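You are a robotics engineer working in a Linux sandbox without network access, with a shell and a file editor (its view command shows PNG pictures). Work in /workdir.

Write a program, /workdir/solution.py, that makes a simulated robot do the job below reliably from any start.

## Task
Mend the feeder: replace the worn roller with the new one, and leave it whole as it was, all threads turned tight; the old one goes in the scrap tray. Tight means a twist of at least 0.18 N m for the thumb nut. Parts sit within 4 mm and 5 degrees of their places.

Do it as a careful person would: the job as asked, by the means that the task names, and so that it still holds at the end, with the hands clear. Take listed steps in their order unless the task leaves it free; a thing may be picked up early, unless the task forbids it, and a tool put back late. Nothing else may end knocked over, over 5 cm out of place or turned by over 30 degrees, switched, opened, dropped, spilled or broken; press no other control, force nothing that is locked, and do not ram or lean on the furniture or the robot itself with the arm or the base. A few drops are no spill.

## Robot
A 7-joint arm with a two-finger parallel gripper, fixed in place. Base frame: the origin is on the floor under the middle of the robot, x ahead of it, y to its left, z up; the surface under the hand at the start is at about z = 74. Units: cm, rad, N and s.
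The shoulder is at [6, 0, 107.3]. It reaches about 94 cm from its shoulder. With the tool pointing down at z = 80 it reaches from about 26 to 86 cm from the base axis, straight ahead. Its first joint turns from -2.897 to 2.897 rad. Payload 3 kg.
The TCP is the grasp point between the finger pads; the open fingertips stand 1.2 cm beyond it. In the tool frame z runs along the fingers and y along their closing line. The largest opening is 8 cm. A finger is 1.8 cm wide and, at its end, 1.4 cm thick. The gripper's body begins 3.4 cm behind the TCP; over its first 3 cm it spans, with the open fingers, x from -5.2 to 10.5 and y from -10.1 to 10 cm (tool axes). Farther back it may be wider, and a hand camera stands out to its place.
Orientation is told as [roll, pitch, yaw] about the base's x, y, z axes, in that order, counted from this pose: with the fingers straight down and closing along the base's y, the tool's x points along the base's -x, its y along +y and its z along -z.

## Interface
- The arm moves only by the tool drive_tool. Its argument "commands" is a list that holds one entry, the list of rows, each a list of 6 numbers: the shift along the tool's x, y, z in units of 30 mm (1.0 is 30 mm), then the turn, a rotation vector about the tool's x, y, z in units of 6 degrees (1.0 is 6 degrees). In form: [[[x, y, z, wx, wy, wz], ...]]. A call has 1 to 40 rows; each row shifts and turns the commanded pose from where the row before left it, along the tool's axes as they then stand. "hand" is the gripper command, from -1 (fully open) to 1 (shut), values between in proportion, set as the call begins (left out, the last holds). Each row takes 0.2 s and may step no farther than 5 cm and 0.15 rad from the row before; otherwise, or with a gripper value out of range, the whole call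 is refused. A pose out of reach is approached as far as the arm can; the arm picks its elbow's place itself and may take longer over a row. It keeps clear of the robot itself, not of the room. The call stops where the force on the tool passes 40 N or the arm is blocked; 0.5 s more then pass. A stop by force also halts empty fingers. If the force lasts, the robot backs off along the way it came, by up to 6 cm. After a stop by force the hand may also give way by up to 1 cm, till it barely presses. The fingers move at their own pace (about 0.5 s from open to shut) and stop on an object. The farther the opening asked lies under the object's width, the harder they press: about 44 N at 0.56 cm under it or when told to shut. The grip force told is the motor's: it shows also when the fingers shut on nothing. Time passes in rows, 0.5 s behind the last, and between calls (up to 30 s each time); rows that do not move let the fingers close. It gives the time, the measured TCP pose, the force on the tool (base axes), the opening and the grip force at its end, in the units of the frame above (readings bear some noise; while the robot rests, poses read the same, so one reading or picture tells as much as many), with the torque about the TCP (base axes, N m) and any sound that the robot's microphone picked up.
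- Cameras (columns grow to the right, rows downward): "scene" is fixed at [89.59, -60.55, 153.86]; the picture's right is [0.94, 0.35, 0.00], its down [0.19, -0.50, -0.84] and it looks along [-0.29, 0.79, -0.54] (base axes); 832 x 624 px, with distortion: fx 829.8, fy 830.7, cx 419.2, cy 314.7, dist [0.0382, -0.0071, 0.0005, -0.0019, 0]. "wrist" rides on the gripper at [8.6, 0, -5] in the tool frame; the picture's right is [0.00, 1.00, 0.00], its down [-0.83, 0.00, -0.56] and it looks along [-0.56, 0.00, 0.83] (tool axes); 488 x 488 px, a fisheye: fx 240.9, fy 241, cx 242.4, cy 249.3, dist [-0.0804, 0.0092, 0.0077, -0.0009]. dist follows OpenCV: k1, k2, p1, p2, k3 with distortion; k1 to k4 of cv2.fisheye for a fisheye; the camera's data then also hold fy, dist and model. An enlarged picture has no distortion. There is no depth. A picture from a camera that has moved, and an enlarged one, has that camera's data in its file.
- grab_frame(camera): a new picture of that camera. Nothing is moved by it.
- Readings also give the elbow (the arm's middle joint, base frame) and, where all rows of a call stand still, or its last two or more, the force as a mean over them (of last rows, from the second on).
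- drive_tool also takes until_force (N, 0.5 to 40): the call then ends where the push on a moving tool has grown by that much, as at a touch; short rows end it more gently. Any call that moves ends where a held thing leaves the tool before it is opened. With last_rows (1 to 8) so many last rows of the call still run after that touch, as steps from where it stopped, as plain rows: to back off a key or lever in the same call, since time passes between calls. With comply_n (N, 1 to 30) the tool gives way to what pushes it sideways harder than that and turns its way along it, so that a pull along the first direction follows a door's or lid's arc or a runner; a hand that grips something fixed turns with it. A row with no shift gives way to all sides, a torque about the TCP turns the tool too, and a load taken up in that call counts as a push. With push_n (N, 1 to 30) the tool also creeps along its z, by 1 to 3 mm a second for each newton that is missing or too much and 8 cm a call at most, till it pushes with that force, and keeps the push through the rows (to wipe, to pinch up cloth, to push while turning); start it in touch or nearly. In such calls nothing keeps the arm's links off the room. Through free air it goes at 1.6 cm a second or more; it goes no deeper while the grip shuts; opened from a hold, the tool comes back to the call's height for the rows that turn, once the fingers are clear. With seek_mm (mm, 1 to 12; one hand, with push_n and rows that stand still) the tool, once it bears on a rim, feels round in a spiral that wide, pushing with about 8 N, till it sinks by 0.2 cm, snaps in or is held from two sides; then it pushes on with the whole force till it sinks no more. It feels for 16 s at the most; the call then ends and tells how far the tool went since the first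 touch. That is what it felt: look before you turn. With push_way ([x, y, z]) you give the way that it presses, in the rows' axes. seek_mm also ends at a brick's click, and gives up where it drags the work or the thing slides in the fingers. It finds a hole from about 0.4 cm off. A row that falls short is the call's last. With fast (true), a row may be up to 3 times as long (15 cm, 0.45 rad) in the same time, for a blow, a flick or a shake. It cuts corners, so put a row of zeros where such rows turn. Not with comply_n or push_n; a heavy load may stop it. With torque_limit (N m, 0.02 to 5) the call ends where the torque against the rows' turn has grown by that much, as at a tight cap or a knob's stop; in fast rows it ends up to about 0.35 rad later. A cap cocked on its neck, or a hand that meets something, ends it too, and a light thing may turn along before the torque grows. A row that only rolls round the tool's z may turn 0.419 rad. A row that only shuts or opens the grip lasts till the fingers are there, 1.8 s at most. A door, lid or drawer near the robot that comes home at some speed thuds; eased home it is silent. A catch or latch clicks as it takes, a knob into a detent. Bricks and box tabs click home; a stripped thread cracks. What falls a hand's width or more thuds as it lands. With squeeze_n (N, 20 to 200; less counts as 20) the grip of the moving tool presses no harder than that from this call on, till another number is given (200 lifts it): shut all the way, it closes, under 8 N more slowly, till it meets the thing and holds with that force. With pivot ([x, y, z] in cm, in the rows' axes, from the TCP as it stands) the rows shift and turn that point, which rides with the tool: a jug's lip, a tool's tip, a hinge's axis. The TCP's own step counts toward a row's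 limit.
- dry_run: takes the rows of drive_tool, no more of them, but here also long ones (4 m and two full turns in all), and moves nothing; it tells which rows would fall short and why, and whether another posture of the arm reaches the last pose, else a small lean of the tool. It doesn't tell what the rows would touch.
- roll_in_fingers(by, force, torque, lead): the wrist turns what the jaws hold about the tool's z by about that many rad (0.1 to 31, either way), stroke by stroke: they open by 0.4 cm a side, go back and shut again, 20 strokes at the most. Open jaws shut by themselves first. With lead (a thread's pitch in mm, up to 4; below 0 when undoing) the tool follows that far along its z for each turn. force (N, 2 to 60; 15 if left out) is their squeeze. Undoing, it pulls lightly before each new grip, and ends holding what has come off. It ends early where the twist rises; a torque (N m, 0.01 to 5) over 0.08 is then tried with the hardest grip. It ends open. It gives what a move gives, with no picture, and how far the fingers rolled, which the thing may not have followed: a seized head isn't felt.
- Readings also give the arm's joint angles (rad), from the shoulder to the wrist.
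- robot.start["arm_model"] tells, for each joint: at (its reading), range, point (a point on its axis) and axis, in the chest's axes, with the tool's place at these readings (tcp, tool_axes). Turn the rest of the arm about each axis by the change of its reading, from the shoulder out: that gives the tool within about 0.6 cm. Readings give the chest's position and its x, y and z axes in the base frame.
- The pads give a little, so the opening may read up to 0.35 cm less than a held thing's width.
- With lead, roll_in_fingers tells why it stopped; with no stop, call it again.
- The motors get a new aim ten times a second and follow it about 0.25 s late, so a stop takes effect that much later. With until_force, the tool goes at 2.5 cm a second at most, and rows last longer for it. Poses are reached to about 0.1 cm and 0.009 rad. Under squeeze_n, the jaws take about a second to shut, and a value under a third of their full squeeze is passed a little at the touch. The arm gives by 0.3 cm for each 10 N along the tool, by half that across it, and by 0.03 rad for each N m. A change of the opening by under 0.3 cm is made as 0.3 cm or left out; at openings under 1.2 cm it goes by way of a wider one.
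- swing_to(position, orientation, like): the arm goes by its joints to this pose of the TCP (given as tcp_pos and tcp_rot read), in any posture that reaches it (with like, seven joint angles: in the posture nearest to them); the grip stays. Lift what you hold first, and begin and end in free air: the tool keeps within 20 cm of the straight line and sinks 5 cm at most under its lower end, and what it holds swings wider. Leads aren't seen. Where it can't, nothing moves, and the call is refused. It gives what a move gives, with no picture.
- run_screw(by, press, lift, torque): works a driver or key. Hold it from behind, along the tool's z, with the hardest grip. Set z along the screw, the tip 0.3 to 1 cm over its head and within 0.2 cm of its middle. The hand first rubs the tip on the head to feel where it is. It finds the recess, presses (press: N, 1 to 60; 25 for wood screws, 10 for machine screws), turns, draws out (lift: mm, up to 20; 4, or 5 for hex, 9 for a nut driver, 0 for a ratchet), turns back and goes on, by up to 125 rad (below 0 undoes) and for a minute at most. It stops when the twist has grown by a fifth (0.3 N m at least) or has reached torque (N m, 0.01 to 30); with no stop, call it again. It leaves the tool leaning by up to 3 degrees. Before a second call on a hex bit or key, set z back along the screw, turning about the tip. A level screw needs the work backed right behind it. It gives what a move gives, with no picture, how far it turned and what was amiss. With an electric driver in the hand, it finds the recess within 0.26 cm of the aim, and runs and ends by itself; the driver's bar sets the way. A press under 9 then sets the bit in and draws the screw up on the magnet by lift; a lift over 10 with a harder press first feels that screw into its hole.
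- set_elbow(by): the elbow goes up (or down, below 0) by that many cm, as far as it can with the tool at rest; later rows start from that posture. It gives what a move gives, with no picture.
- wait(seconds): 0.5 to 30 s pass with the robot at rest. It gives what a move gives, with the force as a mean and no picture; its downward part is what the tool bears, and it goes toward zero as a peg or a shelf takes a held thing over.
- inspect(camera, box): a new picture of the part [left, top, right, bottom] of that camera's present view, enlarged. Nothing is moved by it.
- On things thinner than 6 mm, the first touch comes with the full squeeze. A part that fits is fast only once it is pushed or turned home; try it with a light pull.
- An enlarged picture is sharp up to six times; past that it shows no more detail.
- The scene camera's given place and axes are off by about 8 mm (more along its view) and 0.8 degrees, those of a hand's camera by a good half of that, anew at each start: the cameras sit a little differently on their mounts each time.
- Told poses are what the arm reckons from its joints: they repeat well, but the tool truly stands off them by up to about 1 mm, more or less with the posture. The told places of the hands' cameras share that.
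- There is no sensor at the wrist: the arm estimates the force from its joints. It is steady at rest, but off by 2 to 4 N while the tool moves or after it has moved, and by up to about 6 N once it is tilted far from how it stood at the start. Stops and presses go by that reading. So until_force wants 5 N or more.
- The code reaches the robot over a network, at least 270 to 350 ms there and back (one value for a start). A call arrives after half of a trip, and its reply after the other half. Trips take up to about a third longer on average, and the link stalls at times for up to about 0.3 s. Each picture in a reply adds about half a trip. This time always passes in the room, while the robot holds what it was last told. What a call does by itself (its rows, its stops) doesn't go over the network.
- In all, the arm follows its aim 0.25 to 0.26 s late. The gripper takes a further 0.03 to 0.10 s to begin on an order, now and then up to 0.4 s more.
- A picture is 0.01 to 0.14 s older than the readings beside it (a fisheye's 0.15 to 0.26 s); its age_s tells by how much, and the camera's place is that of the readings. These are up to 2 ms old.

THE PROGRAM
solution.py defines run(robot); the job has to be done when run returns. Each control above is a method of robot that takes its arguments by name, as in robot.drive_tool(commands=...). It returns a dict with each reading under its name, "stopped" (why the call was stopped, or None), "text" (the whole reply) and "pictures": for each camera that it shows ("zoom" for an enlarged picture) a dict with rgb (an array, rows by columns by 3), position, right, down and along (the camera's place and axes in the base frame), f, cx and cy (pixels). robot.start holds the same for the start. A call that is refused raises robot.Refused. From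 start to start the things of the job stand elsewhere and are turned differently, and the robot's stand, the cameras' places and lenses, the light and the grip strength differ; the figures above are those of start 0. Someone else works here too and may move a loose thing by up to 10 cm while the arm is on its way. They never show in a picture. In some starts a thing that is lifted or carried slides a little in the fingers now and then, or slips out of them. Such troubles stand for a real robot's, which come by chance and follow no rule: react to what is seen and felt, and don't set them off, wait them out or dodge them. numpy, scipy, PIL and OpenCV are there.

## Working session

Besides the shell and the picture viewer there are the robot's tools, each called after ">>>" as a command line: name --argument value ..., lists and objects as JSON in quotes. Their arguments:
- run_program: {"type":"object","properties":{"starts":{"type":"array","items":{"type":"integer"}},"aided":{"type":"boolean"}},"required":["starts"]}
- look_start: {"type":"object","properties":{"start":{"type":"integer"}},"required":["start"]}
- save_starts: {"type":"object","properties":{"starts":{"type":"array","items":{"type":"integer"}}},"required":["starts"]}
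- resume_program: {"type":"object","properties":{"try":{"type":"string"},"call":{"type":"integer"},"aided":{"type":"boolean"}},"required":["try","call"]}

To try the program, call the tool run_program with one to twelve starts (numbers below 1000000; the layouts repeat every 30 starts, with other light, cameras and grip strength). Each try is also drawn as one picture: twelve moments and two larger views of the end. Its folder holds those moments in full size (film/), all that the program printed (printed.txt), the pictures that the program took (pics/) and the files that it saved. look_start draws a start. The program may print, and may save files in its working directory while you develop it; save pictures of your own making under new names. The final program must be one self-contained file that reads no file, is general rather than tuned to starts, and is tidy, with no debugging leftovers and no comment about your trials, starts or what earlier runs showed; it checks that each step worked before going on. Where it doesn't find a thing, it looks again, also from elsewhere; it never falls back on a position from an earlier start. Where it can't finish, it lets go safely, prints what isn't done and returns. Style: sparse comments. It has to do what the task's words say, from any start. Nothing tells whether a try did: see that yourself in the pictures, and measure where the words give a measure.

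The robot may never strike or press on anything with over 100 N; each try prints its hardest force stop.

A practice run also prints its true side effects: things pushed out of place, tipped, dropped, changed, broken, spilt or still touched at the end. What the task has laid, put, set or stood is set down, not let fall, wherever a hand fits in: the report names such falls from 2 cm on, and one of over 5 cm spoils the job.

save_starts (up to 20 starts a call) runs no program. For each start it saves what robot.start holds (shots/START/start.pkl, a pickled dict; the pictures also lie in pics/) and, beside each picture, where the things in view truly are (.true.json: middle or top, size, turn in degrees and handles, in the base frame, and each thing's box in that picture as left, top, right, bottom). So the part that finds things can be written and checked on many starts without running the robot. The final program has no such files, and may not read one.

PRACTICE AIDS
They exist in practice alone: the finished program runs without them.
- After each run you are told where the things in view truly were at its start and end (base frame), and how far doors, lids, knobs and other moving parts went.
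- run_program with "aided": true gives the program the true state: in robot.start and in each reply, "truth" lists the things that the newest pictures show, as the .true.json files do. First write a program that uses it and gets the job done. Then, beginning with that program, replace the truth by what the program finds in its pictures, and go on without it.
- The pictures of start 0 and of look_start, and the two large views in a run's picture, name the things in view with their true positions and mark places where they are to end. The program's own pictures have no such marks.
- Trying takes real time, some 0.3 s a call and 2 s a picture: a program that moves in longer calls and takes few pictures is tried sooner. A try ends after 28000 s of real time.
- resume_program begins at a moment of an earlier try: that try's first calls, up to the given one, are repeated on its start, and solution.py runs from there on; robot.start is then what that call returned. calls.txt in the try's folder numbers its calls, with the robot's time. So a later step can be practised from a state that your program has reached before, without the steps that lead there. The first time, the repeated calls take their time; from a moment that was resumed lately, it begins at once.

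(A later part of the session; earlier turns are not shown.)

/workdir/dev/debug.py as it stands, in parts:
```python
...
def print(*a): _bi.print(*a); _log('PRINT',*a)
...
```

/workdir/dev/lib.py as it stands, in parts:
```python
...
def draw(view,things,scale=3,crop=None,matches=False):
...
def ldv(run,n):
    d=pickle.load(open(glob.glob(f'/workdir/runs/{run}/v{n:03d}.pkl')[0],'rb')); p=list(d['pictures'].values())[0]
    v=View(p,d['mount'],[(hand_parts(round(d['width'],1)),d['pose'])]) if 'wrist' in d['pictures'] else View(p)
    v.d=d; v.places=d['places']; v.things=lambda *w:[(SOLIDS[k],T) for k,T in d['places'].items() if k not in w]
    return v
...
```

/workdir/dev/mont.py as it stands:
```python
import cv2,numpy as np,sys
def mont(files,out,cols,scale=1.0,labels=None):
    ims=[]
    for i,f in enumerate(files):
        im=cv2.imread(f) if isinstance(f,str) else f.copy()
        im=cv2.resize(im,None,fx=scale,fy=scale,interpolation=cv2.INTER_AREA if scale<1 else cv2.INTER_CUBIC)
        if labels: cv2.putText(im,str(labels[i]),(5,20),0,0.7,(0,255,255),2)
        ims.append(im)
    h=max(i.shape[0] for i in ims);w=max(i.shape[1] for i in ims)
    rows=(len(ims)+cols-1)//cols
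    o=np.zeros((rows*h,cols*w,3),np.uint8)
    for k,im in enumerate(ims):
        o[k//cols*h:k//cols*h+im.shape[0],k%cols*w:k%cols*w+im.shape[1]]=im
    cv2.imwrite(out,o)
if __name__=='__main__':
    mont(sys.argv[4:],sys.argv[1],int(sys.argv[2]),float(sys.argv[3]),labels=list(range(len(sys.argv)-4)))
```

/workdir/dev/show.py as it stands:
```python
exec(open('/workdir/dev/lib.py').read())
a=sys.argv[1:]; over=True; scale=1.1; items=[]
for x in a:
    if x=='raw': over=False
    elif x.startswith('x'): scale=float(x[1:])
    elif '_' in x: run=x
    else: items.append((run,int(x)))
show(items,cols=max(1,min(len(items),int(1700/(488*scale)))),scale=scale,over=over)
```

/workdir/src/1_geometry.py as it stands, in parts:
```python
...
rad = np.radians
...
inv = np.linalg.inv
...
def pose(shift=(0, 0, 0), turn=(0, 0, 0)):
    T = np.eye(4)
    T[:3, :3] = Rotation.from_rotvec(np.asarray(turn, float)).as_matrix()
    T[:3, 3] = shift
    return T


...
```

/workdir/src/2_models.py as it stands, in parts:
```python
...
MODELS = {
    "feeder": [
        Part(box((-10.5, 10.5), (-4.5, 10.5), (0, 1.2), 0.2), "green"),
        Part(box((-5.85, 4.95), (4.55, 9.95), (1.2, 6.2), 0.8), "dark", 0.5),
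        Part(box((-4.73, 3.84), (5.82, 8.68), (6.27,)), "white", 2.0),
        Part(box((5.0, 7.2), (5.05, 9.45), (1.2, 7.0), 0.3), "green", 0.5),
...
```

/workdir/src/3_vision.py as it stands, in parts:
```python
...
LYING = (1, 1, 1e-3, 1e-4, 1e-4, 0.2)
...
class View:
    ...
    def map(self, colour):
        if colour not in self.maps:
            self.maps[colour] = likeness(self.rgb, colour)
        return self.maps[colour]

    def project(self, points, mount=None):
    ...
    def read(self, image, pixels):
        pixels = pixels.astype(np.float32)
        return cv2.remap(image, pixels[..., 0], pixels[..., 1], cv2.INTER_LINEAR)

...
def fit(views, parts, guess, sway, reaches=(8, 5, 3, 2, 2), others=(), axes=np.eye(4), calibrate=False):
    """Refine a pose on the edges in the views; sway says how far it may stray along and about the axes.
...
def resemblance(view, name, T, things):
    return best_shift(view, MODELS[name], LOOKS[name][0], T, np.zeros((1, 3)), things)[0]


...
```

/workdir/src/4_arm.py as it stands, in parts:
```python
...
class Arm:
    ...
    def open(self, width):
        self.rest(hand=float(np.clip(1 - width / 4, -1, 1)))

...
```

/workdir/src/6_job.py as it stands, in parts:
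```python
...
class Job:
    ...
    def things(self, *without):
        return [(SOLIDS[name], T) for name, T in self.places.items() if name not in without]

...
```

```bash
cd /workdir && sed -n 20,330p runs/024_start16/log.txt | cut -c1-200 | grep -v "pic wrist"
```

```text
calibrate share 0.81 F [71.39  0.04 74.  ] -90.02 mount [-0.38  0.31 -0.17] [-0.33  0.1   0.15]
  #14 t34.5 drive 13  -> [ 8.85  0.08 12.95] lean 0 w 0.12 F[-0.3, 3.2, 0.7] Mz 0.05 w8.0 g0.2  
calibrate share 0.81 F [71.39  0.04 74.  ] -90.02 mount [-0.37  0.32 -0.17] [-0.31  0.09  0.14]
calibrate share 0.81 F [71.39  0.04 74.  ] -90.02 mount [-0.38  0.32 -0.17] [-0.31  0.1   0.14]
take_stock
  #16 t40.1 drive 10  -> [-3.97 -5.04 36.93] lean 0 w -0.85 F[-1.7, 0.8, 0.5] Mz 0.05 w8.0 g0.0  
  #18 t41.8 drive 1  -> [-3.98 -5.   37.01] lean 0 w -0.84 F[-1.6, 0.6, 0.6] Mz -0.09 w8.0 g0.0  
search tray True [24.12 -6.02  0.  ] x[-1.   -0.03 -0.  ] z[-0. -0.  1.] TRUE [24.04 -5.88  1.7 ] yaw 2 tilt 0 z [74.0, 77.5]
  #20 t43.6 drive 1  -> [-3.98 -4.97 37.04] lean 0 w -0.84 F[-1.6, 0.1, 0.8] Mz 0.19 w8.0 g0.1  
search cradle True [-23.51 -10.67  -0.  ] x[-1.   -0.08 -0.  ] z[-0. -0.  1.] TRUE [-23.26 -10.6    1.8 ] yaw 5 tilt 0 z [74.0, 77.6]
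  #22 t45.7 drive 1  -> [-3.98 -4.97 36.98] lean 0 w -0.84 F[-0.8, 0.7, 0.9] Mz 0.12 w8.0 g0.2  
  #24 t49.4 drive 11  -> [13.97 -5.   29.95] lean 0 w 0.12 F[0.0, 2.6, 1.8] Mz -0.01 w8.0 g0.1  
  #26 t54.7 drive 19  -> [-17.97  -4.93  29.97] lean 0 w -1.58 F[0.1, 1.6, 2.4] Mz -0.03 w8.0 g0.1  
suspects new roller [[-30.1  10.4   2.6] [  8.4  16.7   6.8]] 0.1s TRUE [-29.47  10.4    2.  ] yaw -17 tilt 0 z [74.0, 78.0]
  #28 t58.4 drive 7  -> [-31.73   6.85  13.71] lean 0 w -2.13 F[0.0, 2.3, -1.8] Mz 0.06 w8.0 g0.1  
  #30 t63.0 drive 12  -> [-28.96   7.75  13.59] lean 0 w -0.70 F[-0.9, 3.0, 0.1] Mz 0.06 w8.0 g0.1  
  #32 t66.9 drive 12  -> [-26.29   8.37  13.68] lean 0 w 0.74 F[-0.5, 1.3, 1.2] Mz -0.06 w8.0 g0.0  
  #34 t70.7 drive 11  -> [-28.31   7.7   13.65] lean 0 w 2.11 F[-0.7, 1.6, -0.1] Mz 0.13 w8.0 g0.0  
locate new roller 4 views [-29.96  10.39   1.97] x[ 0.96 -0.29 -0.  ] z[-0.01 -0.04  1.  ] 0 best 0.89 of 10 4.0s TRUE [-29.47  10.4    2.  ] yaw -17 tilt 0 z [74.0, 78.0]
search new roller True [-29.96  10.39   1.97] x[ 0.96 -0.29 -0.  ] z[-0.01 -0.04  1.  ] TRUE [-29.47  10.4    2.  ] yaw -17 tilt 0 z [74.0, 78.0]
take_off nut
unscrew
  #36 t77.1 drive 4 {'hand': -0.2} -> [-28.33   7.69  13.63] lean 0 w 2.11 F[-0.9, 1.4, 0.2] Mz 0.1 w4.8 g0.0  
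  #37 t82.3 drive 21  -> [ 8.74 -0.19 12.97] lean 0 w 0.12 F[-0.1, 1.7, 0.0] Mz -0.02 w4.8 g0.1  
  #38 t83.5 drive 1  -> [ 8.69 -0.09 12.97] lean 0 w 0.12 F[-0.2, 1.6, 0.6] Mz -0.06 w4.8 g0.0  
  #39 t84.6 drive 1  -> [ 8.81 -0.05 12.95] lean 0 w 0.12 F[-0.1, 1.5, 0.1] Mz 0.03 w4.8 g0.1  
check nut shown 0.90 share 0.82 res 0.91 [ 8.8  -0.01  9.22] x[ 1.    0.01 -0.  ] z[ 0. -0.  1.]  TRUE [8.84 0.11 9.2 ] yaw 0 tilt 0 z [82.3, 84.1]
nut_height 0.02
  #41 t88.2 drive 9 {'until_force': 8.0} -> [ 8.79 -0.04  9.71] lean 0 w 0.12 F[0.4, 1.5, 0.4] Mz -0.09 w4.8 g0.1  
check nut shown 0.90 share 0.74 res 0.91 [ 8.8  -0.    9.23] x[ 1.   -0.01 -0.  ] z[ 0. -0.  1.]  TRUE [8.84 0.11 9.2 ] yaw 0 tilt 0 z [82.3, 84.1]
nut_height 0.03
  #43 t90.1 drive 1  -> [ 8.81 -0.04  9.73] lean 0 w 0.12 F[0.4, 1.5, 0.4] Mz -0.09 w4.8 g0.1  
  #44 t153.9 roll_  {'by': -12.57} -> [ 8.78  0.11 10.04] lean 1 w 0.12 F[-0.2, 0.8, 0.2] Mz 0.06 w4.76 g0.0  ['fingers rolled: -12.566']
check nut shown 0.90 share 0.82 res 0.90 [ 8.79 -0.01  9.48] x[ 1.  0. -0.] z[ 0. -0.  1.]  TRUE [8.84 0.11 9.4 ] yaw 0 tilt 0 z [82.5, 84.3]
nut_height 0.28
  #46 t155.8 drive 1  -> [ 8.82  0.01 10.06] lean 0 w 0.12 F[-0.1, 0.1, 0.2] Mz 0.12 w4.76 g0.3  
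  #47 t220.4 roll_  {'by': -12.57} -> [ 8.86  0.04 10.21] lean 0 w 0.12 F[-0.7, 1.3, 1.9] Mz 0.21 w4.76 g0.1  ['fingers rolled: -12.566']
check nut shown 0.90 share 0.79 res 0.91 [ 8.79 -0.01  9.73] x[ 1.   -0.02 -0.  ] z[ 0. -0.  1.]  TRUE [8.84 0.11 9.7 ] yaw 0 tilt 0 z [82.8, 84.6]
nut_height 0.53
  #49 t222.4 drive 1  -> [ 8.77 -0.03 10.21] lean 0 w 0.12 F[0.3, 0.5, 1.8] Mz 0.2 w4.76 g0.1  
  #50 t287.2 roll_  {'by': -12.46} -> [ 8.8   0.11 10.53] lean 0 w 0.02 F[-0.3, 2.2, 0.1] Mz 0.1 w4.76 g0.1  ['fingers rolled: -12.462']
check nut shown 0.98 share 0.75 res 0.92 [ 8.79 -0.01  9.95] x[ 1.  0. -0.] z[ 0. -0.  1.]  TRUE [8.84 0.11 9.9 ] yaw -6 tilt 0 z [83.0, 84.8]
nut_height 0.75
  #52 t289.1 drive 1  -> [ 8.87  0.01 10.43] lean 0 w 0.02 F[-0.8, 2.4, 0.4] Mz 0.16 w4.76 g0.2  
  #53 t291.0 drive 4 {'hand': 1.0} -> [ 8.84  0.03 10.44] lean 0 w 0.02 F[1.1, 0.5, 0.0] Mz 0.14 w3.06 g44.7  
  #54 t292.7 drive 4 {'until_force': 10} -> [ 8.84  0.03 10.44] lean 0 w 0.02 F[-0.6, 2.4, 0.0] Mz 0.11 w3.06 g45.2 stopped in row 4: the force on the tool changed by as much a 
  #55 t294.6 drive 4 {'hand': -0.2} -> [ 8.76 -0.01 10.43] lean 0 w 0.02 F[-0.9, 2.7, 0.5] Mz 0.16 w4.76 g0.0  
  #56 t295.7 drive 1  -> [ 8.76 -0.01 10.42] lean 0 w 0.02 F[-0.9, 2.7, 0.5] Mz 0.17 w4.76 g0.1  
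  #57 t319.7 roll_  {'by': -3.14} -> [ 8.81  0.09 10.52] lean 0 w 0.00 F[0.2, 1.6, 2.1] Mz -0.09 w4.72 g0.1  ['fingers rolled: -3.142']
check nut shown 0.98 share 0.82 res 0.92 [ 8.79 -0.    9.99] x[ 1.   -0.02 -0.  ] z[ 0. -0.  1.]  TRUE [8.84 0.11 9.9 ] yaw 166 tilt 0 z [83.0, 84.8]
nut_height 0.78
  #59 t321.6 drive 1  -> [ 8.84  0.01 10.49] lean 0 w 0.00 F[1.6, 1.8, 2.1] Mz -0.09 w4.72 g0.0  
  #60 t323.5 drive 4 {'hand': 1.0} -> [ 8.86  0.03 10.51] lean 0 w 0.00 F[3.5, -0.1, 2.1] Mz -0.04 w3.1 g44.8  
  #61 t325.3 drive 5 {'until_force': 10} -> [ 8.83  0.04 11.34] lean 0 w 0.00 F[0.6, 0.0, 0.3] Mz -0.1 w3.1 g44.8  
lift nut
  #62 t326.8 drive 3 {'until_force': 18} -> [ 8.8   0.1  12.36] lean 0 w 0.00 F[-0.9, 2.1, 0.2] Mz 0.0 w3.1 g45.6  
feel nut share 0.86 best 0.86 of 1 tool-in-thing [0.09 0.06 0.59] z[ 0.01  0.   -1.  ] at [ 8.69  0.14 11.78] x[ 0.62 -0.79 -0.01] z[ 0.01 -0.01  1.  ]
park
bring
  #64 t329.2 drive 3  -> [ 7.49 -6.46 12.02] lean 1 w 0.06 F[0.5, 3.8, 0.5] Mz 0.19 w3.1 g45.1  
  #65 t331.1 drive 5  -> [  6.09 -13.04   4.48] lean 0 w 0.10 F[2.4, 1.5, 0.1] Mz 0.06 w3.1 g44.8  
feel nut share 0.97 best 0.97 of 1 tool-in-thing [0.13 0.05 0.58] z[ 0.01 -0.   -1.  ] at [  5.96 -12.98   3.9 ] x[ 0.71 -0.71 -0.  ] z[ 0. -0.  1.]
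set_down
  #67 t332.9 drive 1  -> [  6.15 -13.08   3.05] lean 0 w 0.11 F[0.8, 0.4, 0.3] Mz -0.09 w3.1 g44.8  
  #68 t335.3 drive 8 {'until_force': 7} -> [  6.12 -13.08   1.47] lean 0 w 0.11 F[2.3, -0.3, 3.2] Mz 0.02 w3.1 g44.8 stopped in row 8: the force on the tool changed by as much a 
  #69 t336.7 drive 2 {'until_force': 7} -> [  6.11 -13.     1.48] lean 1 w 0.10 F[1.0, 1.1, 1.2] Mz 0.02 w3.1 g45.4 stopped in row 2: the force on the tool changed by as much a 
let_go
  #70 t338.4 drive 4 {'hand': 0.05} -> [  6.12 -13.03   1.48] lean 1 w 0.10 F[0.7, 0.5, 0.9] Mz 0.01 w3.8 g0.1  
  #71 t341.3 drive 10 {'until_force': 12} -> [  6.08 -13.08   6.45] lean 1 w 0.10 F[0.7, 1.3, 0.2] Mz 0.15 w3.8 g0.1  
check nut shown 1.00 share 0.94 res 0.97 [  6.06 -13.08   0.9 ] x[ 0.67 -0.74 -0.  ] z[ 0. -0.  1.]  TRUE [  6.04 -12.99   0.9 ] yaw 174 tilt 0 z [74.0, 75.8]
take_stock
  #73 t344.9 drive 10  -> [-4.08 -5.01 36.94] lean 0 w -0.85 F[0.5, 0.9, -0.3] Mz 0.07 w3.8 g0.1  
check nut shown 1.00 share 0.97 res 0.89 [  6.01 -13.03   0.9 ] x[ 0.61 -0.79 -0.  ] z[ 0. -0.  1.]  TRUE [  6.04 -12.99   0.9 ] yaw 174 tilt 0 z [74.0, 75.8]
check tray shown 1.00 share 0.93 res 1.00 [24.09 -5.96  0.  ] x[-1.   -0.03 -0.  ] z[-0. -0.  1.]  TRUE [24.04 -5.88  1.7 ] yaw 2 tilt 0 z [74.0, 77.5]
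check cradle shown 1.00 share 0.84 res 0.99 [-23.51 -10.66  -0.  ] x[-1.   -0.08 -0.  ] z[-0. -0.  1.]  TRUE [-23.26 -10.6    1.8 ] yaw 5 tilt 0 z [74.0, 77.6]
check new roller shown 1.00 share 0.86 res 0.86 [-30.03  10.48   1.97] x[ 0.96 -0.29 -0.  ] z[-0.01 -0.04  1.  ]  TRUE [-29.47  10.4    2.  ] yaw -17 tilt 0 z [74.0, 78.0]
take_off bar
pick bar
plan bar cost 0.0 at [0.   0.   2.15] z [ 0. -0. -1.] open 4.2 tool [-0.    0.    9.75] lean 0 w 0.78 1.3s
  #75 t348.9 drive 4 {'hand': -0.05} -> [-4.05 -5.01 36.96] lean 0 w -0.85 F[0.3, 1.2, 0.5] Mz 0.11 w4.2 g0.1  
  #76 t352.6 drive 14  -> [ 0.11 -0.03 14.7 ] lean 0 w 0.78 F[-0.7, 2.7, 0.4] Mz 0.15 w4.2 g0.1  
  #77 t354.3 drive 4 {'hand': -0.05} -> [ 0.04 -0.06 14.69] lean 0 w 0.78 F[-0.8, 2.4, 0.2] Mz -0.04 w4.2 g0.1  
  #78 t355.4 drive 1  -> [ 0.04 -0.06 14.69] lean 0 w 0.78 F[-0.8, 2.3, 0.2] Mz -0.04 w4.2 g0.0  
  #79 t358.9 drive 13 {'until_force': 8.0} -> [-0.01 -0.03  9.78] lean 0 w 0.78 F[1.0, 1.4, 0.2] Mz 0.08 w4.2 g0.1  
  #80 t361.0 drive 4 {'hand': 1.0} -> [-0.    0.01  9.82] lean 0 w 0.78 F[2.5, 4.2, 2.1] Mz -0.02 w1.78 g44.9  
lift bar
  #81 t363.7 drive 9 {'until_force': 18} -> [ 0.02 -0.02 13.79] lean 0 w 0.78 F[0.5, 2.2, -3.6] Mz -0.08 w1.78 g45.2  
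feel bar share 0.8 best 0.8 of 1 tool-in-thing [-0.05  0.09  2.22] z[ 0.01 -0.   -1.  ] at [ 0.05 -0.11 11.57] x[ 1. -0. -0.] z[ 0. -0.  1.]
park
bring
  #83 t366.6 drive 5  -> [ -4.89 -11.38  14.  ] lean 0 w 0.69 F[0.2, 0.3, -2.9] Mz 0.07 w1.78 g45.0  
  #84 t368.6 drive 6  -> [ -9.03 -20.94   5.94] lean 0 w 0.61 F[0.3, -0.7, -0.5] Mz -0.06 w1.78 g45.5  
feel bar share 0.75 best 0.75 of 1 tool-in-thing [-0.04  0.09  2.26] z[ 0.01 -0.   -1.  ] at [ -8.99 -21.04   3.68] x[ 1.  0. -0.] z[0. 0. 1.]
set_down
  #86 t370.4 drive 1  -> [ -9.07 -20.89   4.52] lean 0 w 0.61 F[0.5, 1.8, 2.0] Mz 0.27 w1.78 g45.0  
  #87 t372.9 drive 8 {'until_force': 7} -> [ -9.   -20.93   2.95] lean 0 w 0.61 F[-0.1, -0.1, -1.9] Mz 0.07 w1.78 g44.4 stopped in row 8: the force on the tool changed by as much a 
  #88 t374.3 drive 2 {'until_force': 7} -> [ -8.97 -20.89   2.98] lean 0 w 0.61 F[0.1, 1.5, -0.9] Mz 0.04 w1.78 g44.9 stopped in row 2: the force on the tool changed by as much a 
let_go
  #89 t376.2 drive 4 {'hand': 0.38} -> [ -8.99 -20.89   2.94] lean 0 w 0.61 F[-0.4, 1.7, 0.9] Mz 0.09 w2.48 g0.1  
  #90 t379.1 drive 10 {'until_force': 12} -> [ -9.07 -20.92   7.98] lean 0 w 0.61 F[-0.5, 3.2, -0.3] Mz 0.15 w2.48 g0.2  
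check bar shown 1.00 share 0.98 res 0.81 [ -8.96 -21.01   0.7 ] x[ 1. -0. -0.] z[0. 0. 1.]  TRUE [ -8.96 -20.89   1.6 ] yaw 0 tilt 0 z [74.0, 77.2]
take_stock
  #92 t383.3 drive 13  -> [-4.09 -5.12 37.02] lean 0 w -0.85 F[-1.7, 0.0, 0.8] Mz 0.1 w2.48 g0.0  
check nut shown 1.00 share 0.94 res 0.89 [  6.01 -13.03   0.9 ] x[ 0.64 -0.76 -0.  ] z[ 0. -0.  1.]  TRUE [  6.04 -12.99   0.9 ] yaw 174 tilt 0 z [74.0, 75.8]
check bar shown 1.00 share 0.99 res 0.90 [ -9.01 -20.97   0.7 ] x[ 1.  0. -0.] z[0. 0. 1.]  TRUE [ -8.96 -20.89   1.6 ] yaw 0 tilt 0 z [74.0, 77.2]
check tray shown 1.00 share 0.93 res 1.00 [24.09 -5.93  0.  ] x[-1.   -0.02 -0.  ] z[-0. -0.  1.]  TRUE [24.04 -5.88  1.7 ] yaw 2 tilt 0 z [74.0, 77.5]
check cradle shown 1.00 share 0.82 res 0.98 [-23.5  -10.69  -0.  ] x[-1.   -0.08 -0.  ] z[-0. -0.  1.]  TRUE [-23.26 -10.6    1.8 ] yaw 5 tilt 0 z [74.0, 77.6]
check new roller shown 1.00 share 0.85 res 0.87 [-30.02  10.45   1.97] x[ 0.96 -0.3  -0.  ] z[-0.01 -0.04  1.  ]  TRUE [-29.47  10.4    2.  ] yaw -17 tilt 0 z [74.0, 78.0]
scrap
pick worn roller
plan worn roller cost 1.4 at [-0.06  0.    0.6 ] z [ 0.1  -0.   -0.99] open 4.7 tool [-0.06 -0.07  5.09] lean 9 w 0.78 0.6s
  #94 t386.8 drive 4 {'hand': -0.18} -> [-4.1  -5.08 37.05] lean 0 w -0.85 F[-1.9, -0.4, 0.7] Mz 0.04 w4.68 g0.1  
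  #95 t390.7 drive 15  -> [-0.67 -0.63 10.04] lean 9 w 0.78 F[-0.1, 1.5, -0.2] Mz 0.06 w4.68 g0.0  
  #96 t392.4 drive 4 {'hand': -0.18} -> [-0.66 -0.67 10.11] lean 9 w 0.77 F[0.6, 1.1, -0.3] Mz 0.06 w4.68 g0.0  
  #97 t393.5 drive 1  -> [-0.65 -0.67 10.1 ] lean 9 w 0.76 F[0.9, 0.9, 0.1] Mz 0.05 w4.68 g0.1  
  #98 t394.7 drive 1  -> [-0.6  -0.64  9.97] lean 9 w 0.77 F[1.2, 1.2, 0.0] Mz 0.06 w4.68 g0.2  
  #99 t398.2 drive 13 {'until_force': 8.0} -> [-0.08 -0.1   5.15] lean 9 w 0.77 F[0.2, 2.3, 1.9] Mz 0.25 w4.68 g0.1  
  #100 t400.1 drive 4 {'hand': 1.0} -> [-0.07 -0.04  5.18] lean 9 w 0.78 F[0.5, 2.4, 0.6] Mz 0.07 w3.92 g45.0  
lift worn roller
  #101 t403.6 drive 13 {'until_force': 18} -> [-0.05 -0.03 11.2 ] lean 9 w 0.78 F[-0.1, 2.7, -1.5] Mz 0.07 w3.92 g45.0  
feel worn roller share 0.58 best 0.58 of 1 tool-in-thing [-0.02  0.12  0.71] z[ 0.12  0.   -0.99] at [-0.04 -0.06 10.48] x[ 1.    0.   -0.01] z[ 0.01 -0.12  0.99]
bring
  #103 t405.7 drive 2  -> [-0.04 -0.04 14.  ] lean 9 w 0.78 F[-0.6, 1.6, -1.2] Mz 0.07 w3.92 g44.9  
  #104 t407.8 drive 6  -> [12.7  -3.17 14.05] lean 10 w 0.98 F[0.1, 1.5, -1.8] Mz 0.1 w3.92 g45.1  
  #105 t409.9 drive 6  -> [23.52 -5.82  7.03] lean 10 w 1.15 F[-1.3, 1.5, -0.8] Mz 0.07 w3.92 g44.5  
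feel worn roller share 0.49 best 0.5 of 37 tool-in-thing [-0.08  0.13  1.  ] z[ 0.15  0.   -0.99] at [23.56 -5.83  6.02] x[ 1.    0.03 -0.04] z[ 0.04 -0.12  0.99]
set_down
  #107 t413.8 drive 1  -> [23.54 -5.96  4.91] lean 11 w 1.15 F[-0.1, -0.2, -2.0] Mz 0.05 w3.92 g45.3  
  #108 t416.3 drive 8 {'until_force': 7} -> [23.54 -5.9   3.39] lean 11 w 1.15 F[-1.2, 0.6, 1.2] Mz -0.07 w3.92 g44.4 stopped in row 8: the force on the tool changed by as much a 
  #109 t417.8 drive 2 {'until_force': 7} -> [23.55 -5.92  3.37] lean 11 w 1.15 F[-1.2, 0.0, 0.6] Mz 0.04 w3.92 g45.0 stopped in row 2: the force on the tool changed by as much a 
let_go
  #110 t419.7 drive 4 {'hand': -0.18} -> [23.55 -5.92  3.38] lean 11 w 1.15 F[-0.6, 0.5, 0.0] Mz 0.02 w4.72 g0.0  
  #111 t422.8 drive 11 {'until_force': 12} -> [22.77 -6.58  8.28] lean 11 w 1.14 F[1.8, 0.4, -0.1] Mz -0.01 w4.72 g0.0  
lose worn roller
check worn roller shown 1.00 share 0.21 res -1.00 [23.73 -6.    2.4 ] x[1.   0.05 0.  ] z[ 0.01 -0.12  0.99] LOST TRUE [24.24 -5.48  2.4 ] yaw 2 tilt 7 z [74.1, 78.6]
  #113 t428.7 drive 22  -> [-4.2  -4.94 36.89] lean 0 w -0.85 F[0.1, -0.3, 0.6] Mz 0.14 w4.72 g0.1  
  #115 t432.4 drive 11  -> [13.94 -4.95 29.98] lean 0 w 0.12 F[1.6, 2.1, 2.4] Mz 0.0 w4.72 g0.0  
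  #117 t437.9 drive 19  -> [-18.02  -4.91  29.84] lean 0 w -1.58 F[0.0, 1.3, -0.6] Mz 0.01 w4.72 g0.1  
suspects worn roller [[21.  13.9  8.2] [ 7.  -0.8  5.4] [25.2 -5.7  2.6]] 1.5s TRUE [24.24 -5.48  2.4 ] yaw 2 tilt 7 z [74.1, 78.6]
  #119 t443.1 drive 11  -> [17.4  10.96 19.31] lean 0 w -2.14 F[-0.8, 2.9, -0.7] Mz 0.22 w4.72 g0.1  
  #121 t446.9 drive 12  -> [20.32  9.99 19.25] lean 0 w -0.69 F[0.8, 2.1, 0.8] Mz 0.09 w4.72 g0.0  
  #123 t450.9 drive 12  -> [22.76  9.07 19.26] lean 0 w 0.74 F[-0.7, 2.3, -1.3] Mz 0.09 w4.72 g0.1  
  #125 t454.6 drive 11  -> [20.75  9.75 19.24] lean 0 w 2.11 F[0.2, 0.4, 1.9] Mz 0.12 w4.72 g0.1  
locate worn roller 4 views None 0 best 0.24 of 6 4.5s TRUE [24.24 -5.48  2.4 ] yaw 2 tilt 7 z [74.1, 78.6]
  #127 t461.4 drive 4  -> [ 7.97  2.   16.37] lean 0 w 2.10 F[-0.4, 0.8, -0.1] Mz 0.08 w4.72 g0.1  
  #129 t465.1 drive 11  -> [ 9.99 -1.31 16.4 ] lean 0 w 0.74 F[0.4, 1.1, -0.2] Mz 0.12 w4.72 g0.0  
  #131 t468.9 drive 12  -> [ 6.98 -3.81 16.46] lean 0 w -0.70 F[0.5, 2.4, 0.2] Mz 0.1 w4.72 g0.1  
  #133 t472.8 drive 12  -> [ 4.01 -1.25 16.36] lean 0 w -2.14 F[0.7, 0.9, 1.0] Mz 0.2 w4.72 g0.2  
locate worn roller 4 views None 0 best 0.07 of 4 5.3s TRUE [24.24 -5.48  2.4 ] yaw 2 tilt 7 z [74.1, 78.6]
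  #135 t480.7 drive 5  -> [22.27 -5.29 13.6 ] lean 0 w -2.13 F[-1.6, 2.2, 1.8] Mz 0.05 w4.72 g0.0  
  #137 t484.7 drive 12  -> [24.35 -8.58 13.58] lean 0 w -0.70 F[0.5, 1.4, -0.3] Mz 0.09 w4.72 g0.0  
  #139 t488.6 drive 12  -> [27.87 -6.97 13.6 ] lean 0 w 0.74 F[-0.3, 1.2, -0.3] Mz 0.08 w4.72 g0.1  
  #141 t492.4 drive 11  -> [26.87 -3.27 13.61] lean 0 w 2.11 F[-0.6, 2.9, 1.6] Mz 0.17 w4.72 g0.0  
locate worn roller 4 views None 0 best 0.27 of 8 3.6s TRUE [24.24 -5.48  2.4 ] yaw 2 tilt 7 z [74.1, 78.6]
  #143 t503.0 drive 27  -> [  0.08 -21.94  30.  ] lean 0 w -0.79 F[0.8, 1.4, 1.6] Mz 0.11 w4.72 g0.1  
suspects worn roller [[21.7 13.9  8.2] [ 7.  -0.1  3.3] [37.8 23.7  2.6]] 2.7s TRUE [24.24 -5.48  2.4 ] yaw 2 tilt 7 z [74.1, 78.6]
  #145 t509.6 drive 12  -> [ 4.   -0.54 14.3 ] lean 0 w -2.15 F[0.8, 0.5, 1.6] Mz 0.04 w4.72 g0.0  
  #147 t513.5 drive 12  -> [ 7.   -3.11 14.37] lean 0 w -0.69 F[0.0, 3.9, 0.3] Mz 0.01 w4.72 g0.0  
  #149 t517.4 drive 12  -> [10.03 -0.57 14.35] lean 0 w 0.75 F[-0.1, 2.3, 0.6] Mz 0.23 w4.72 g0.1  
  #151 t521.1 drive 11  -> [ 8.01  2.73 14.29] lean 0 w 2.11 F[-0.3, 1.5, -0.5] Mz -0.06 w4.72 g0.1  
locate worn roller 4 views None 0 best 0.16 of 8 6.2s TRUE [24.24 -5.48  2.4 ] yaw 2 tilt 7 z [74.1, 78.6]
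  #153 t530.3 drive 7  -> [31.72  6.68 13.56] lean 0 w 2.11 F[-0.4, 2.2, 0.9] Mz 0.07 w4.72 g0.2  
  #155 t533.9 drive 11  -> [33.38  5.87 13.63] lean 0 w 0.73 F[0.6, 1.5, 1.5] Mz 0.12 w4.72 g0.1  
  #157 t537.8 drive 12  -> [31.34  6.91 13.63] lean 0 w -0.70 F[-0.9, 2.8, 1.4] Mz 0.11 w4.72 g0.0  
  #159 t541.7 drive 12  -> [28.7  7.1 16.6] lean 0 w -2.13 F[0.7, 1.4, 2.4] Mz 0.08 w4.72 g0.1  
locate worn roller 4 views None 0 best 0.04 of 8 6.1s TRUE [24.24 -5.48  2.4 ] yaw 2 tilt 7 z [74.1, 78.6]
  #161 t554.3 drive 25  -> [28.04 -0.04 28.1 ] lean 0 w 0.98 F[0.2, 0.5, -0.7] Mz 0.05 w4.72 g0.1  
suspects worn roller [[  1.4 -44.9   3.3] [  0.7 -41.4   9.6] [ 35.7  24.4   2.6]] 4.1s TRUE [24.24 -5.48  2.4 ] yaw 2 tilt 7 z [74.1, 78.6]
  #163 t563.7 drive 13  -> [  4.05 -39.18  15.4 ] lean 0 w 2.05 F[0.5, 0.4, 2.4] Mz -0.08 w4.72 g0.0  
PRINT Trying to lay the worn roller in the scrap tray: the arm was stopped on its way.
take_stock
  #164 t569.6 drive 25  -> [-3.94 -4.97 36.95] lean 0 w -0.85 F[0.8, 1.4, 1.3] Mz 0.22 w4.72 g0.1  
check nut shown 1.00 share 1.00 res 0.89 [  5.99 -13.     0.9 ] x[ 0.69 -0.73 -0.  ] z[ 0. -0.  1.]  TRUE [  6.04 -12.99   0.9 ] yaw 174 tilt 0 z [74.0, 75.8]
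check bar shown 1.00 share 0.94 res 0.89 [ -9.02 -20.93   0.7 ] x[ 1.  0. -0.] z[0. 0. 1.]  TRUE [ -8.96 -20.89   1.6 ] yaw 0 tilt 0 z [74.0, 77.2]
check tray shown 1.00 share 0.92 res 0.91 [24.07 -5.94  0.  ] x[-1.   -0.02 -0.  ] z[-0. -0.  1.]  TRUE [24.04 -5.88  1.7 ] yaw 2 tilt 0 z [74.0, 77.5]
check cradle shown 1.00 share 0.86 res 0.99 [-23.55 -10.65  -0.  ] x[-1.   -0.08 -0.  ] z[-0. -0.  1.]  TRUE [-23.26 -10.6    1.8 ] yaw 5 tilt 0 z [74.0, 77.6]
check new roller shown 1.00 share 0.82 res 0.86 [-30.08  10.52   1.97] x[ 0.96 -0.29 -0.  ] z[-0.01 -0.04  1.  ]  TRUE [-29.47  10.4    2.  ] yaw -17 tilt 0 z [74.0, 78.0]
  #166 t571.4 drive 1  -> [-3.96 -5.04 37.09] lean 0 w -0.84 F[0.7, 2.2, 0.3] Mz 0.07 w4.72 g0.0  
  #168 t575.1 drive 11  -> [14.   -4.99 29.97] lean 0 w 0.12 F[1.4, 1.1, 0.2] Mz 0.11 w4.72 g0.0  
  #170 t580.4 drive 19  -> [-18.01  -4.88  29.99] lean 0 w -1.58 F[1.4, 0.8, 1.3] Mz 0.08 w4.72 g0.0  
suspects worn roller [[ 21.7  13.9   8.2] [ 25.2  -5.7   2.6] [ 19.6 -13.4   2.6]] 1.4s TRUE [24.24 -5.48  2.4 ] yaw 2 tilt 7 z [74.1, 78.6]
  #172 t586.3 drive 11  -> [17.91 11.   19.12] lean 0 w -2.14 F[-1.3, 1.3, 0.5] Mz 0.05 w4.72 g0.1  
  #174 t590.1 drive 12  -> [19.48 10.36 19.12] lean 0 w -1.29 F[0.3, 1.5, 1.7] Mz 0.13 w4.72 g0.0  
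PRINT Trying to lay the worn roller in the scrap tray: the arm was stopped on its way.
take_stock
  #175 t592.8 drive 9  -> [-4.04 -4.96 36.86] lean 1 w -0.84 F[0.2, -0.6, 0.0] Mz 0.05 w4.72 g0.0  
check nut shown 1.00 share 0.99 res 0.89 [  5.98 -13.07   0.9 ] x[ 0.63 -0.78 -0.  ] z[ 0. -0.  1.]  TRUE [  6.04 -12.99   0.9 ] yaw 174 tilt 0 z [74.0, 75.8]
check bar shown 1.00 share 0.93 res 0.88 [ -9.1  -20.98   0.7 ] x[ 1. -0. -0.] z[0. 0. 1.]  TRUE [ -8.96 -20.89   1.6 ] yaw 0 tilt 0 z [74.0, 77.2]
check tray shown 1.00 share 0.93 res 0.90 [24.06 -6.04  0.  ] x[-1.   -0.02 -0.  ] z[-0. -0.  1.]  TRUE [24.04 -5.88  1.7 ] yaw 2 tilt 0 z [74.0, 77.5]
check cradle shown 1.00 share 0.92 res 0.99 [-23.58 -10.63  -0.  ] x[-1.   -0.08 -0.  ] z[-0. -0.  1.]  TRUE [-23.26 -10.6    1.8 ] yaw 5 tilt 0 z [74.0, 77.6]
check new roller shown 1.00 share 0.85 res 0.86 [-30.07  10.55   1.97] x[ 0.96 -0.3  -0.  ] z[-0.01 -0.04  1.  ]  TRUE [-29.47  10.4    2.  ] yaw -17 tilt 0 z [74.0, 78.0]
  #177 t594.7 drive 1  -> [-4.06 -4.96 36.98] lean 0 w -0.85 F[1.5, 0.2, 0.1] Mz 0.09 w4.72 g0.2  
  #179 t598.4 drive 11  -> [13.97 -5.05 29.85] lean 0 w 0.12 F[1.0, 3.6, 2.8] Mz -0.04 w4.72 g0.0  
  #181 t603.7 drive 19  -> [-18.01  -4.87  29.91] lean 0 w -1.58 F[-0.9, 1.2, -0.5] Mz 0.02 w4.72 g0.1  
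suspects worn roller [[ 21.   13.9   8.2] [ 20.3 -13.4   2.6] [ 24.5  -5.7   3.3]] 1.4s TRUE [24.24 -5.48  2.4 ] yaw 2 tilt 7 z [74.1, 78.6]
  #183 t608.8 drive 11  -> [17.38 10.91 19.17] lean 0 w -2.14 F[-0.9, 3.4, 1.9] Mz -0.07 w4.72 g0.1  
  #185 t612.6 drive 12  -> [20.37  9.95 19.16] lean 0 w -0.69 F[1.8, 1.8, 1.0] Mz 0.23 w4.72 g0.0  
  #187 t615.3 drive 12  -> [21.15  9.59 19.09] lean 0 w -0.10 F[0.1, 3.1, 1.5] Mz -0.02 w4.72 g0.1  
PRINT Trying to lay the worn roller in the scrap tray: the arm was stopped on its way.
take_stock
  #188 t618.5 drive 10  -> [-3.94 -5.18 37.06] lean 0 w -0.84 F[0.8, 1.4, -0.1] Mz 0.18 w4.72 g0.1  
check nut shown 1.00 share 0.97 res 0.89 [  6.04 -13.05   0.9 ] x[ 0.69 -0.72 -0.  ] z[ 0. -0.  1.]  TRUE [  6.04 -12.99   0.9 ] yaw 174 tilt 0 z [74.0, 75.8]
check bar shown 1.00 share 0.90 res 0.87 [ -9.02 -20.97   0.7 ] x[ 1.   -0.01 -0.  ] z[0. 0. 1.]  TRUE [ -8.96 -20.89   1.6 ] yaw 0 tilt 0 z [74.0, 77.2]
check tray shown 1.00 share 0.93 res 0.91 [24.11 -5.97  0.  ] x[-1.   -0.02 -0.  ] z[-0. -0.  1.]  TRUE [24.04 -5.88  1.7 ] yaw 2 tilt 0 z [74.0, 77.5]
check cradle shown 1.00 share 0.90 res 0.99 [-23.49 -10.66  -0.  ] x[-1.   -0.08 -0.  ] z[-0. -0.  1.]  TRUE [-23.26 -10.6    1.8 ] yaw 5 tilt 0 z [74.0, 77.6]
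check new roller shown 1.00 share 0.83 res 0.86 [-30.02  10.49   1.97] x[ 0.96 -0.29 -0.  ] z[-0.01 -0.04  1.  ]  TRUE [-29.47  10.4    2.  ] yaw -17 tilt 0 z [74.0, 78.0]
  #190 t620.3 drive 1  -> [-4.   -5.05 37.02] lean 0 w -0.84 F[0.8, 0.9, 0.1] Mz 0.23 w4.72 g0.0  
  #192 t624.0 drive 11  -> [14.05 -5.05 29.9 ] lean 0 w 0.12 F[-0.7, 2.3, 1.6] Mz 0.25 w4.72 g0.1  
  #194 t629.2 drive 19  -> [-18.02  -4.96  29.99] lean 0 w -1.58 F[0.2, 0.9, -0.1] Mz 0.16 w4.72 g0.2  
suspects worn roller [[ 21.   13.9   8.2] [ 20.3 -13.4   2.6] [ 25.2  -5.7   3.3]] 1.4s TRUE [24.24 -5.48  2.4 ] yaw 2 tilt 7 z [74.1, 78.6]
  #196 t635.0 drive 11  -> [17.27 11.05 19.11] lean 0 w -2.13 F[0.6, 2.0, 1.3] Mz 0.13 w4.72 g0.1  
  #198 t639.7 drive 12  -> [20.32  9.98 19.09] lean 0 w -0.69 F[0.7, 0.8, -0.7] Mz -0.01 w4.72 g0.0  
  #200 t642.4 drive 12  -> [21.15  9.55 19.07] lean 0 w -0.10 F[-0.8, 1.3, 0.8] Mz 0.27 w4.72 g0.1  
PRINT Trying to lay the worn roller in the scrap tray: the arm was stopped on its way.
take_stock
  #201 t645.3 drive 10  -> [-4.   -4.97 36.99] lean 0 w -0.84 F[0.2, 1.3, -0.6] Mz 0.07 w4.72 g0.1  
check nut shown 1.00 share 1.00 res 0.89 [  6.03 -13.09   0.9 ] x[ 0.75 -0.66  0.  ] z[-0.  0.  1.]  TRUE [  6.04 -12.99   0.9 ] yaw 174 tilt 0 z [74.0, 75.8]
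check bar shown 1.00 share 0.85 res 0.88 [ -9.03 -21.01   0.7 ] x[ 1.   -0.01 -0.  ] z[0. 0. 1.]  TRUE [ -8.96 -20.89   1.6 ] yaw 0 tilt 0 z [74.0, 77.2]
check tray shown 1.00 share 0.93 res 0.91 [24.09 -6.03  0.  ] x[-1.   -0.03 -0.  ] z[-0. -0.  1.]  TRUE [24.04 -5.88  1.7 ] yaw 2 tilt 0 z [74.0, 77.5]
check cradle shown 1.00 share 0.88 res 0.99 [-23.53 -10.69  -0.  ] x[-1.   -0.08 -0.  ] z[-0. -0.  1.]  TRUE [-23.26 -10.6    1.8 ] yaw 5 tilt 0 z [74.0, 77.6]
check new roller shown 1.00 share 0.85 res 0.87 [-30.02  10.46   1.97] x[ 0.96 -0.3  -0.  ] z[-0.01 -0.04  1.  ]  TRUE [-29.47  10.4    2.  ] yaw -17 tilt 0 z [74.0, 78.0]
  #203 t647.1 drive 1  -> [-3.99 -4.95 36.96] lean 0 w -0.84 F[0.2, 1.6, -0.3] Mz 0.09 w4.72 g0.0  
  #205 t650.9 drive 11  -> [14.06 -5.08 29.92] lean 0 w 0.12 F[-0.2, 0.7, 0.3] Mz 0.34 w4.72 g0.0  
  #207 t656.2 drive 19  -> [-18.04  -5.01  30.  ] lean 0 w -1.57 F[-0.3, 0.2, 0.1] Mz 0.07 w4.72 g0.1  
suspects worn roller [[21.7 14.6  8.2] [ 7.  -0.8  5.4] [25.2 -5.7  3.3]] 1.3s TRUE [24.24 -5.48  2.4 ] yaw 2 tilt 7 z [74.1, 78.6]
  #209 t661.2 drive 11  -> [17.8  10.67 19.  ] lean 0 w -2.14 F[-1.3, 2.3, 0.8] Mz -0.01 w4.72 g0.0  
  #211 t665.0 drive 12  -> [20.73  9.68 19.12] lean 0 w -0.69 F[-0.6, 2.2, 1.7] Mz 0.05 w4.72 g0.1  
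  #213 t667.9 drive 12  -> [21.75  9.24 19.14] lean 0 w 0.08 F[-0.5, 1.2, 1.8] Mz 0.06 w4.72 g0.0  
PRINT Trying to lay the worn roller in the scrap tray: the arm was stopped on its way.
take_stock
  #214 t671.0 drive 11  -> [-3.98 -5.05 36.93] lean 0 w -0.85 F[0.3, 1.1, 0.1] Mz 0.0 w4.72 g0.0  
check nut shown 1.00 share 1.00 res 0.89 [  6.08 -13.04   0.9 ] x[ 0.67 -0.74 -0.  ] z[ 0. -0.  1.]  TRUE [  6.04 -12.99   0.9 ] yaw 174 tilt 0 z [74.0, 75.8]
check bar shown 1.00 share 0.90 res 0.88 [ -8.99 -20.96   0.7 ] x[ 1. -0. -0.] z[0. 0. 1.]  TRUE [ -8.96 -20.89   1.6 ] yaw 0 tilt 0 z [74.0, 77.2]
check tray shown 1.00 share 0.92 res 0.90 [24.11 -5.97  0.  ] x[-1.   -0.02 -0.  ] z[-0. -0.  1.]  TRUE [24.04 -5.88  1.7 ] yaw 2 tilt 0 z [74.0, 77.5]
```

```bash
cd /workdir && python3 dev/show.py raw x1.15 024_start16 102 112 136 138 140 116; grep -A3 "^  #174 " runs/024_start16/calls.txt | head; sed -n 172,176p runs/024_start16/calls.txt | cut -c1-300
```

```text
172 586.3 s drive_tool
173 586.7 s grab_frame
174 590.1 s drive_tool
175 592.8 s drive_tool
176 593.2 s grab_frame
```

View /workdir/dev/m.png

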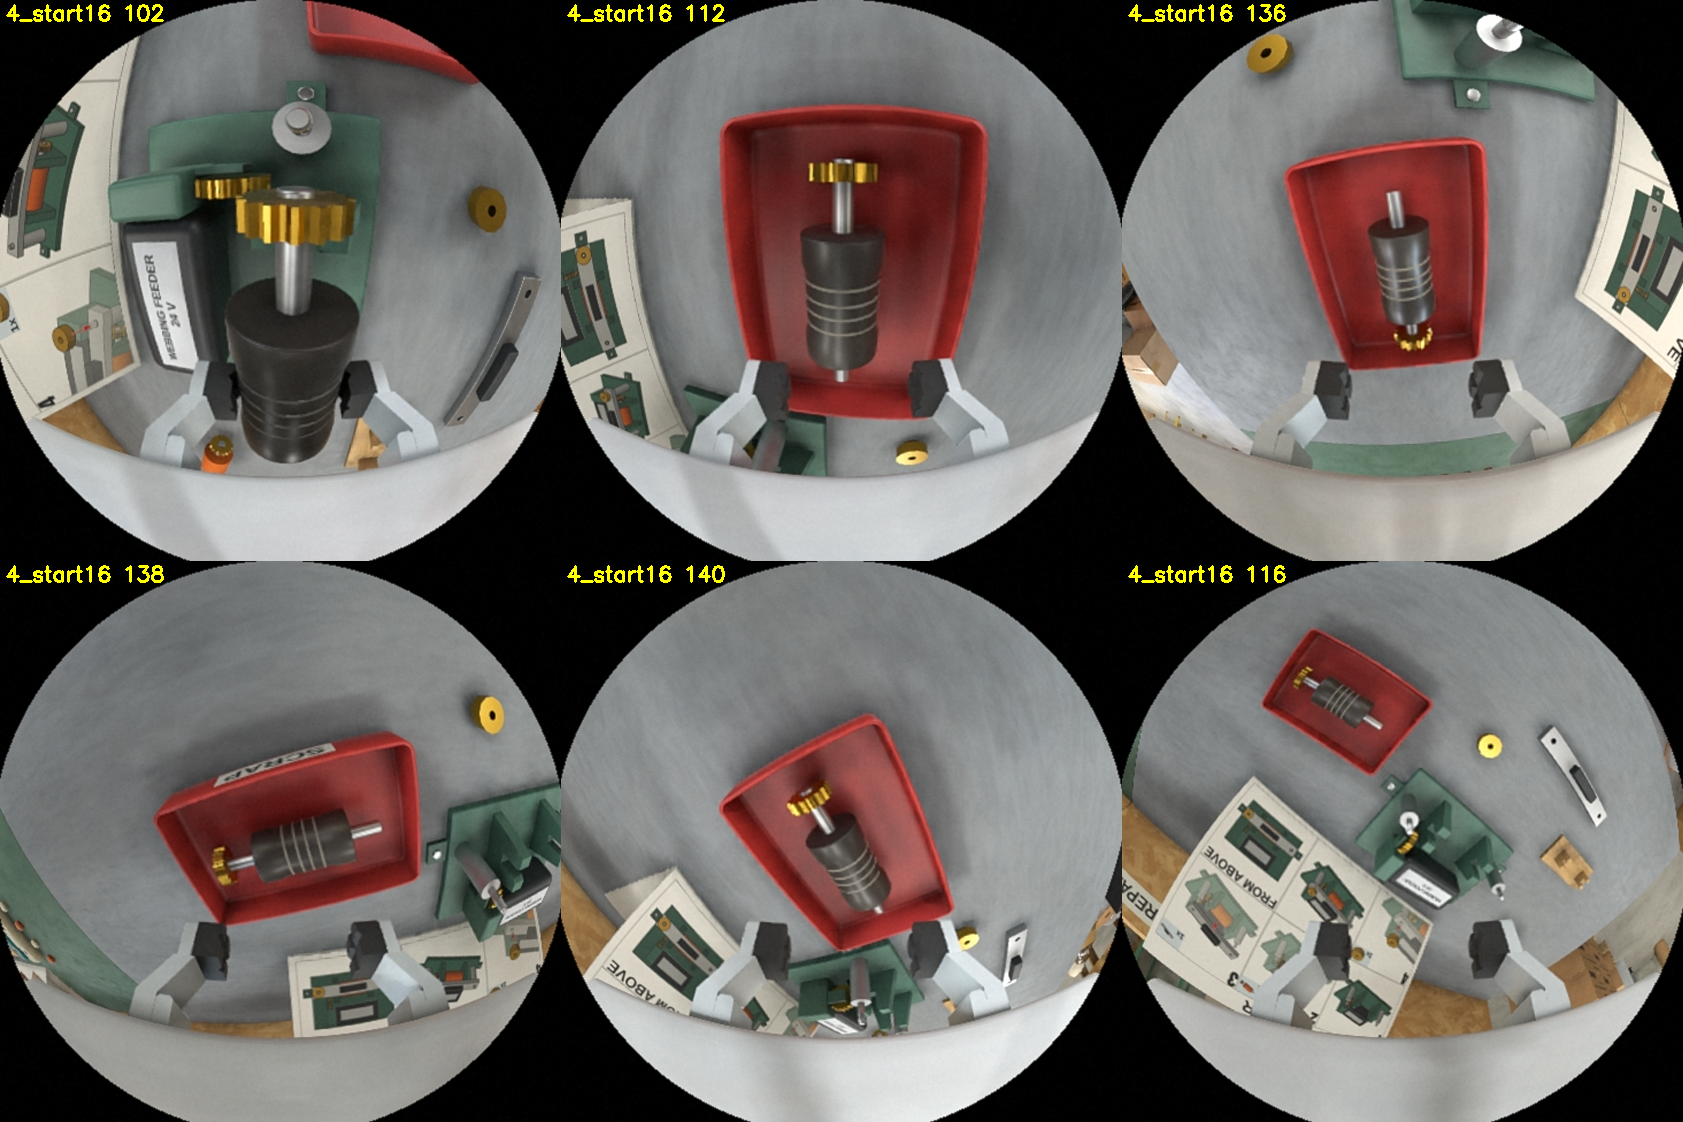

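```bash
cd /workdir && cat > dev/t1.py <<'E'
exec(open('/workdir/dev/lib.py').read())
ims=[]
for n in (112,138):
    v=ldv('024_start16',n); F=v.places['feeder']
    T=F@pose((23.74,-5.5,2.4),(0,0,rad(2)))
    th=v.things('worn roller')
    T,sh=fit([v],MODELS['worn roller'],T,LYING,others=th); print(sh,(inv(F)@T)[:3,3], resemblance(v,'worn roller',T,th))
    c=v.project(T[:3,3]); crop=(c[0]-110,c[1]-110,c[0]+110,c[1]+110)
    ims.append(draw(v,[(MODELS['worn roller'],T)],3.5,crop))
    m=(v.map('dark')*255).astype(np.uint8); m=cv2.resize(m,None,fx=3.5,fy=3.5)[int(crop[1]*3.5):int(crop[3]*3.5),int(crop[0]*3.5):int(crop[2]*3.5)]
    ims.append(cv2.cvtColor(m,cv2.COLOR_GRAY2BGR))
    if n==112:
        y=int(c[1])-25
        for x in range(int(c[0])+25,int(c[0])+45): print(x,v.rgb[y,x].round(2),v.map('dark')[y,x].round(2))
mont(ims,'dev/m.png',2)
E
python3 dev/t1.py
```

```text
0.23529411764705882 [23.72653902 -5.55448912  2.3999886 ] 0.7223636453609075
267 [0.43 0.36 0.34] 0.88
268 [0.42 0.34 0.32] 0.85
269 [0.41 0.34 0.31] 0.75
270 [0.42 0.34 0.31] 0.62
271 [0.42 0.33 0.29] 0.53
272 [0.42 0.32 0.29] 0.45
273 [0.41 0.31 0.28] 0.4
274 [0.42 0.31 0.28] 0.24
275 [0.44 0.3  0.28] 0.05
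276 [0.45 0.29 0.27] 0.0
277 [0.49 0.28 0.26] 0.0
278 [0.55 0.29 0.26] 0.0
279 [0.62 0.3  0.27] 0.0
280 [0.7  0.31 0.29] 0.0
281 [0.74 0.31 0.29] 0.0
282 [0.75 0.31 0.29] 0.0
283 [0.75 0.3  0.3 ] 0.0
284 [0.76 0.31 0.3 ] 0.0
285 [0.78 0.31 0.3 ] 0.0
286 [0.79 0.32 0.3 ] 0.0
0.35684647302904565 [23.69181126 -5.71614709  2.39998742] 0.6326752370051792
```

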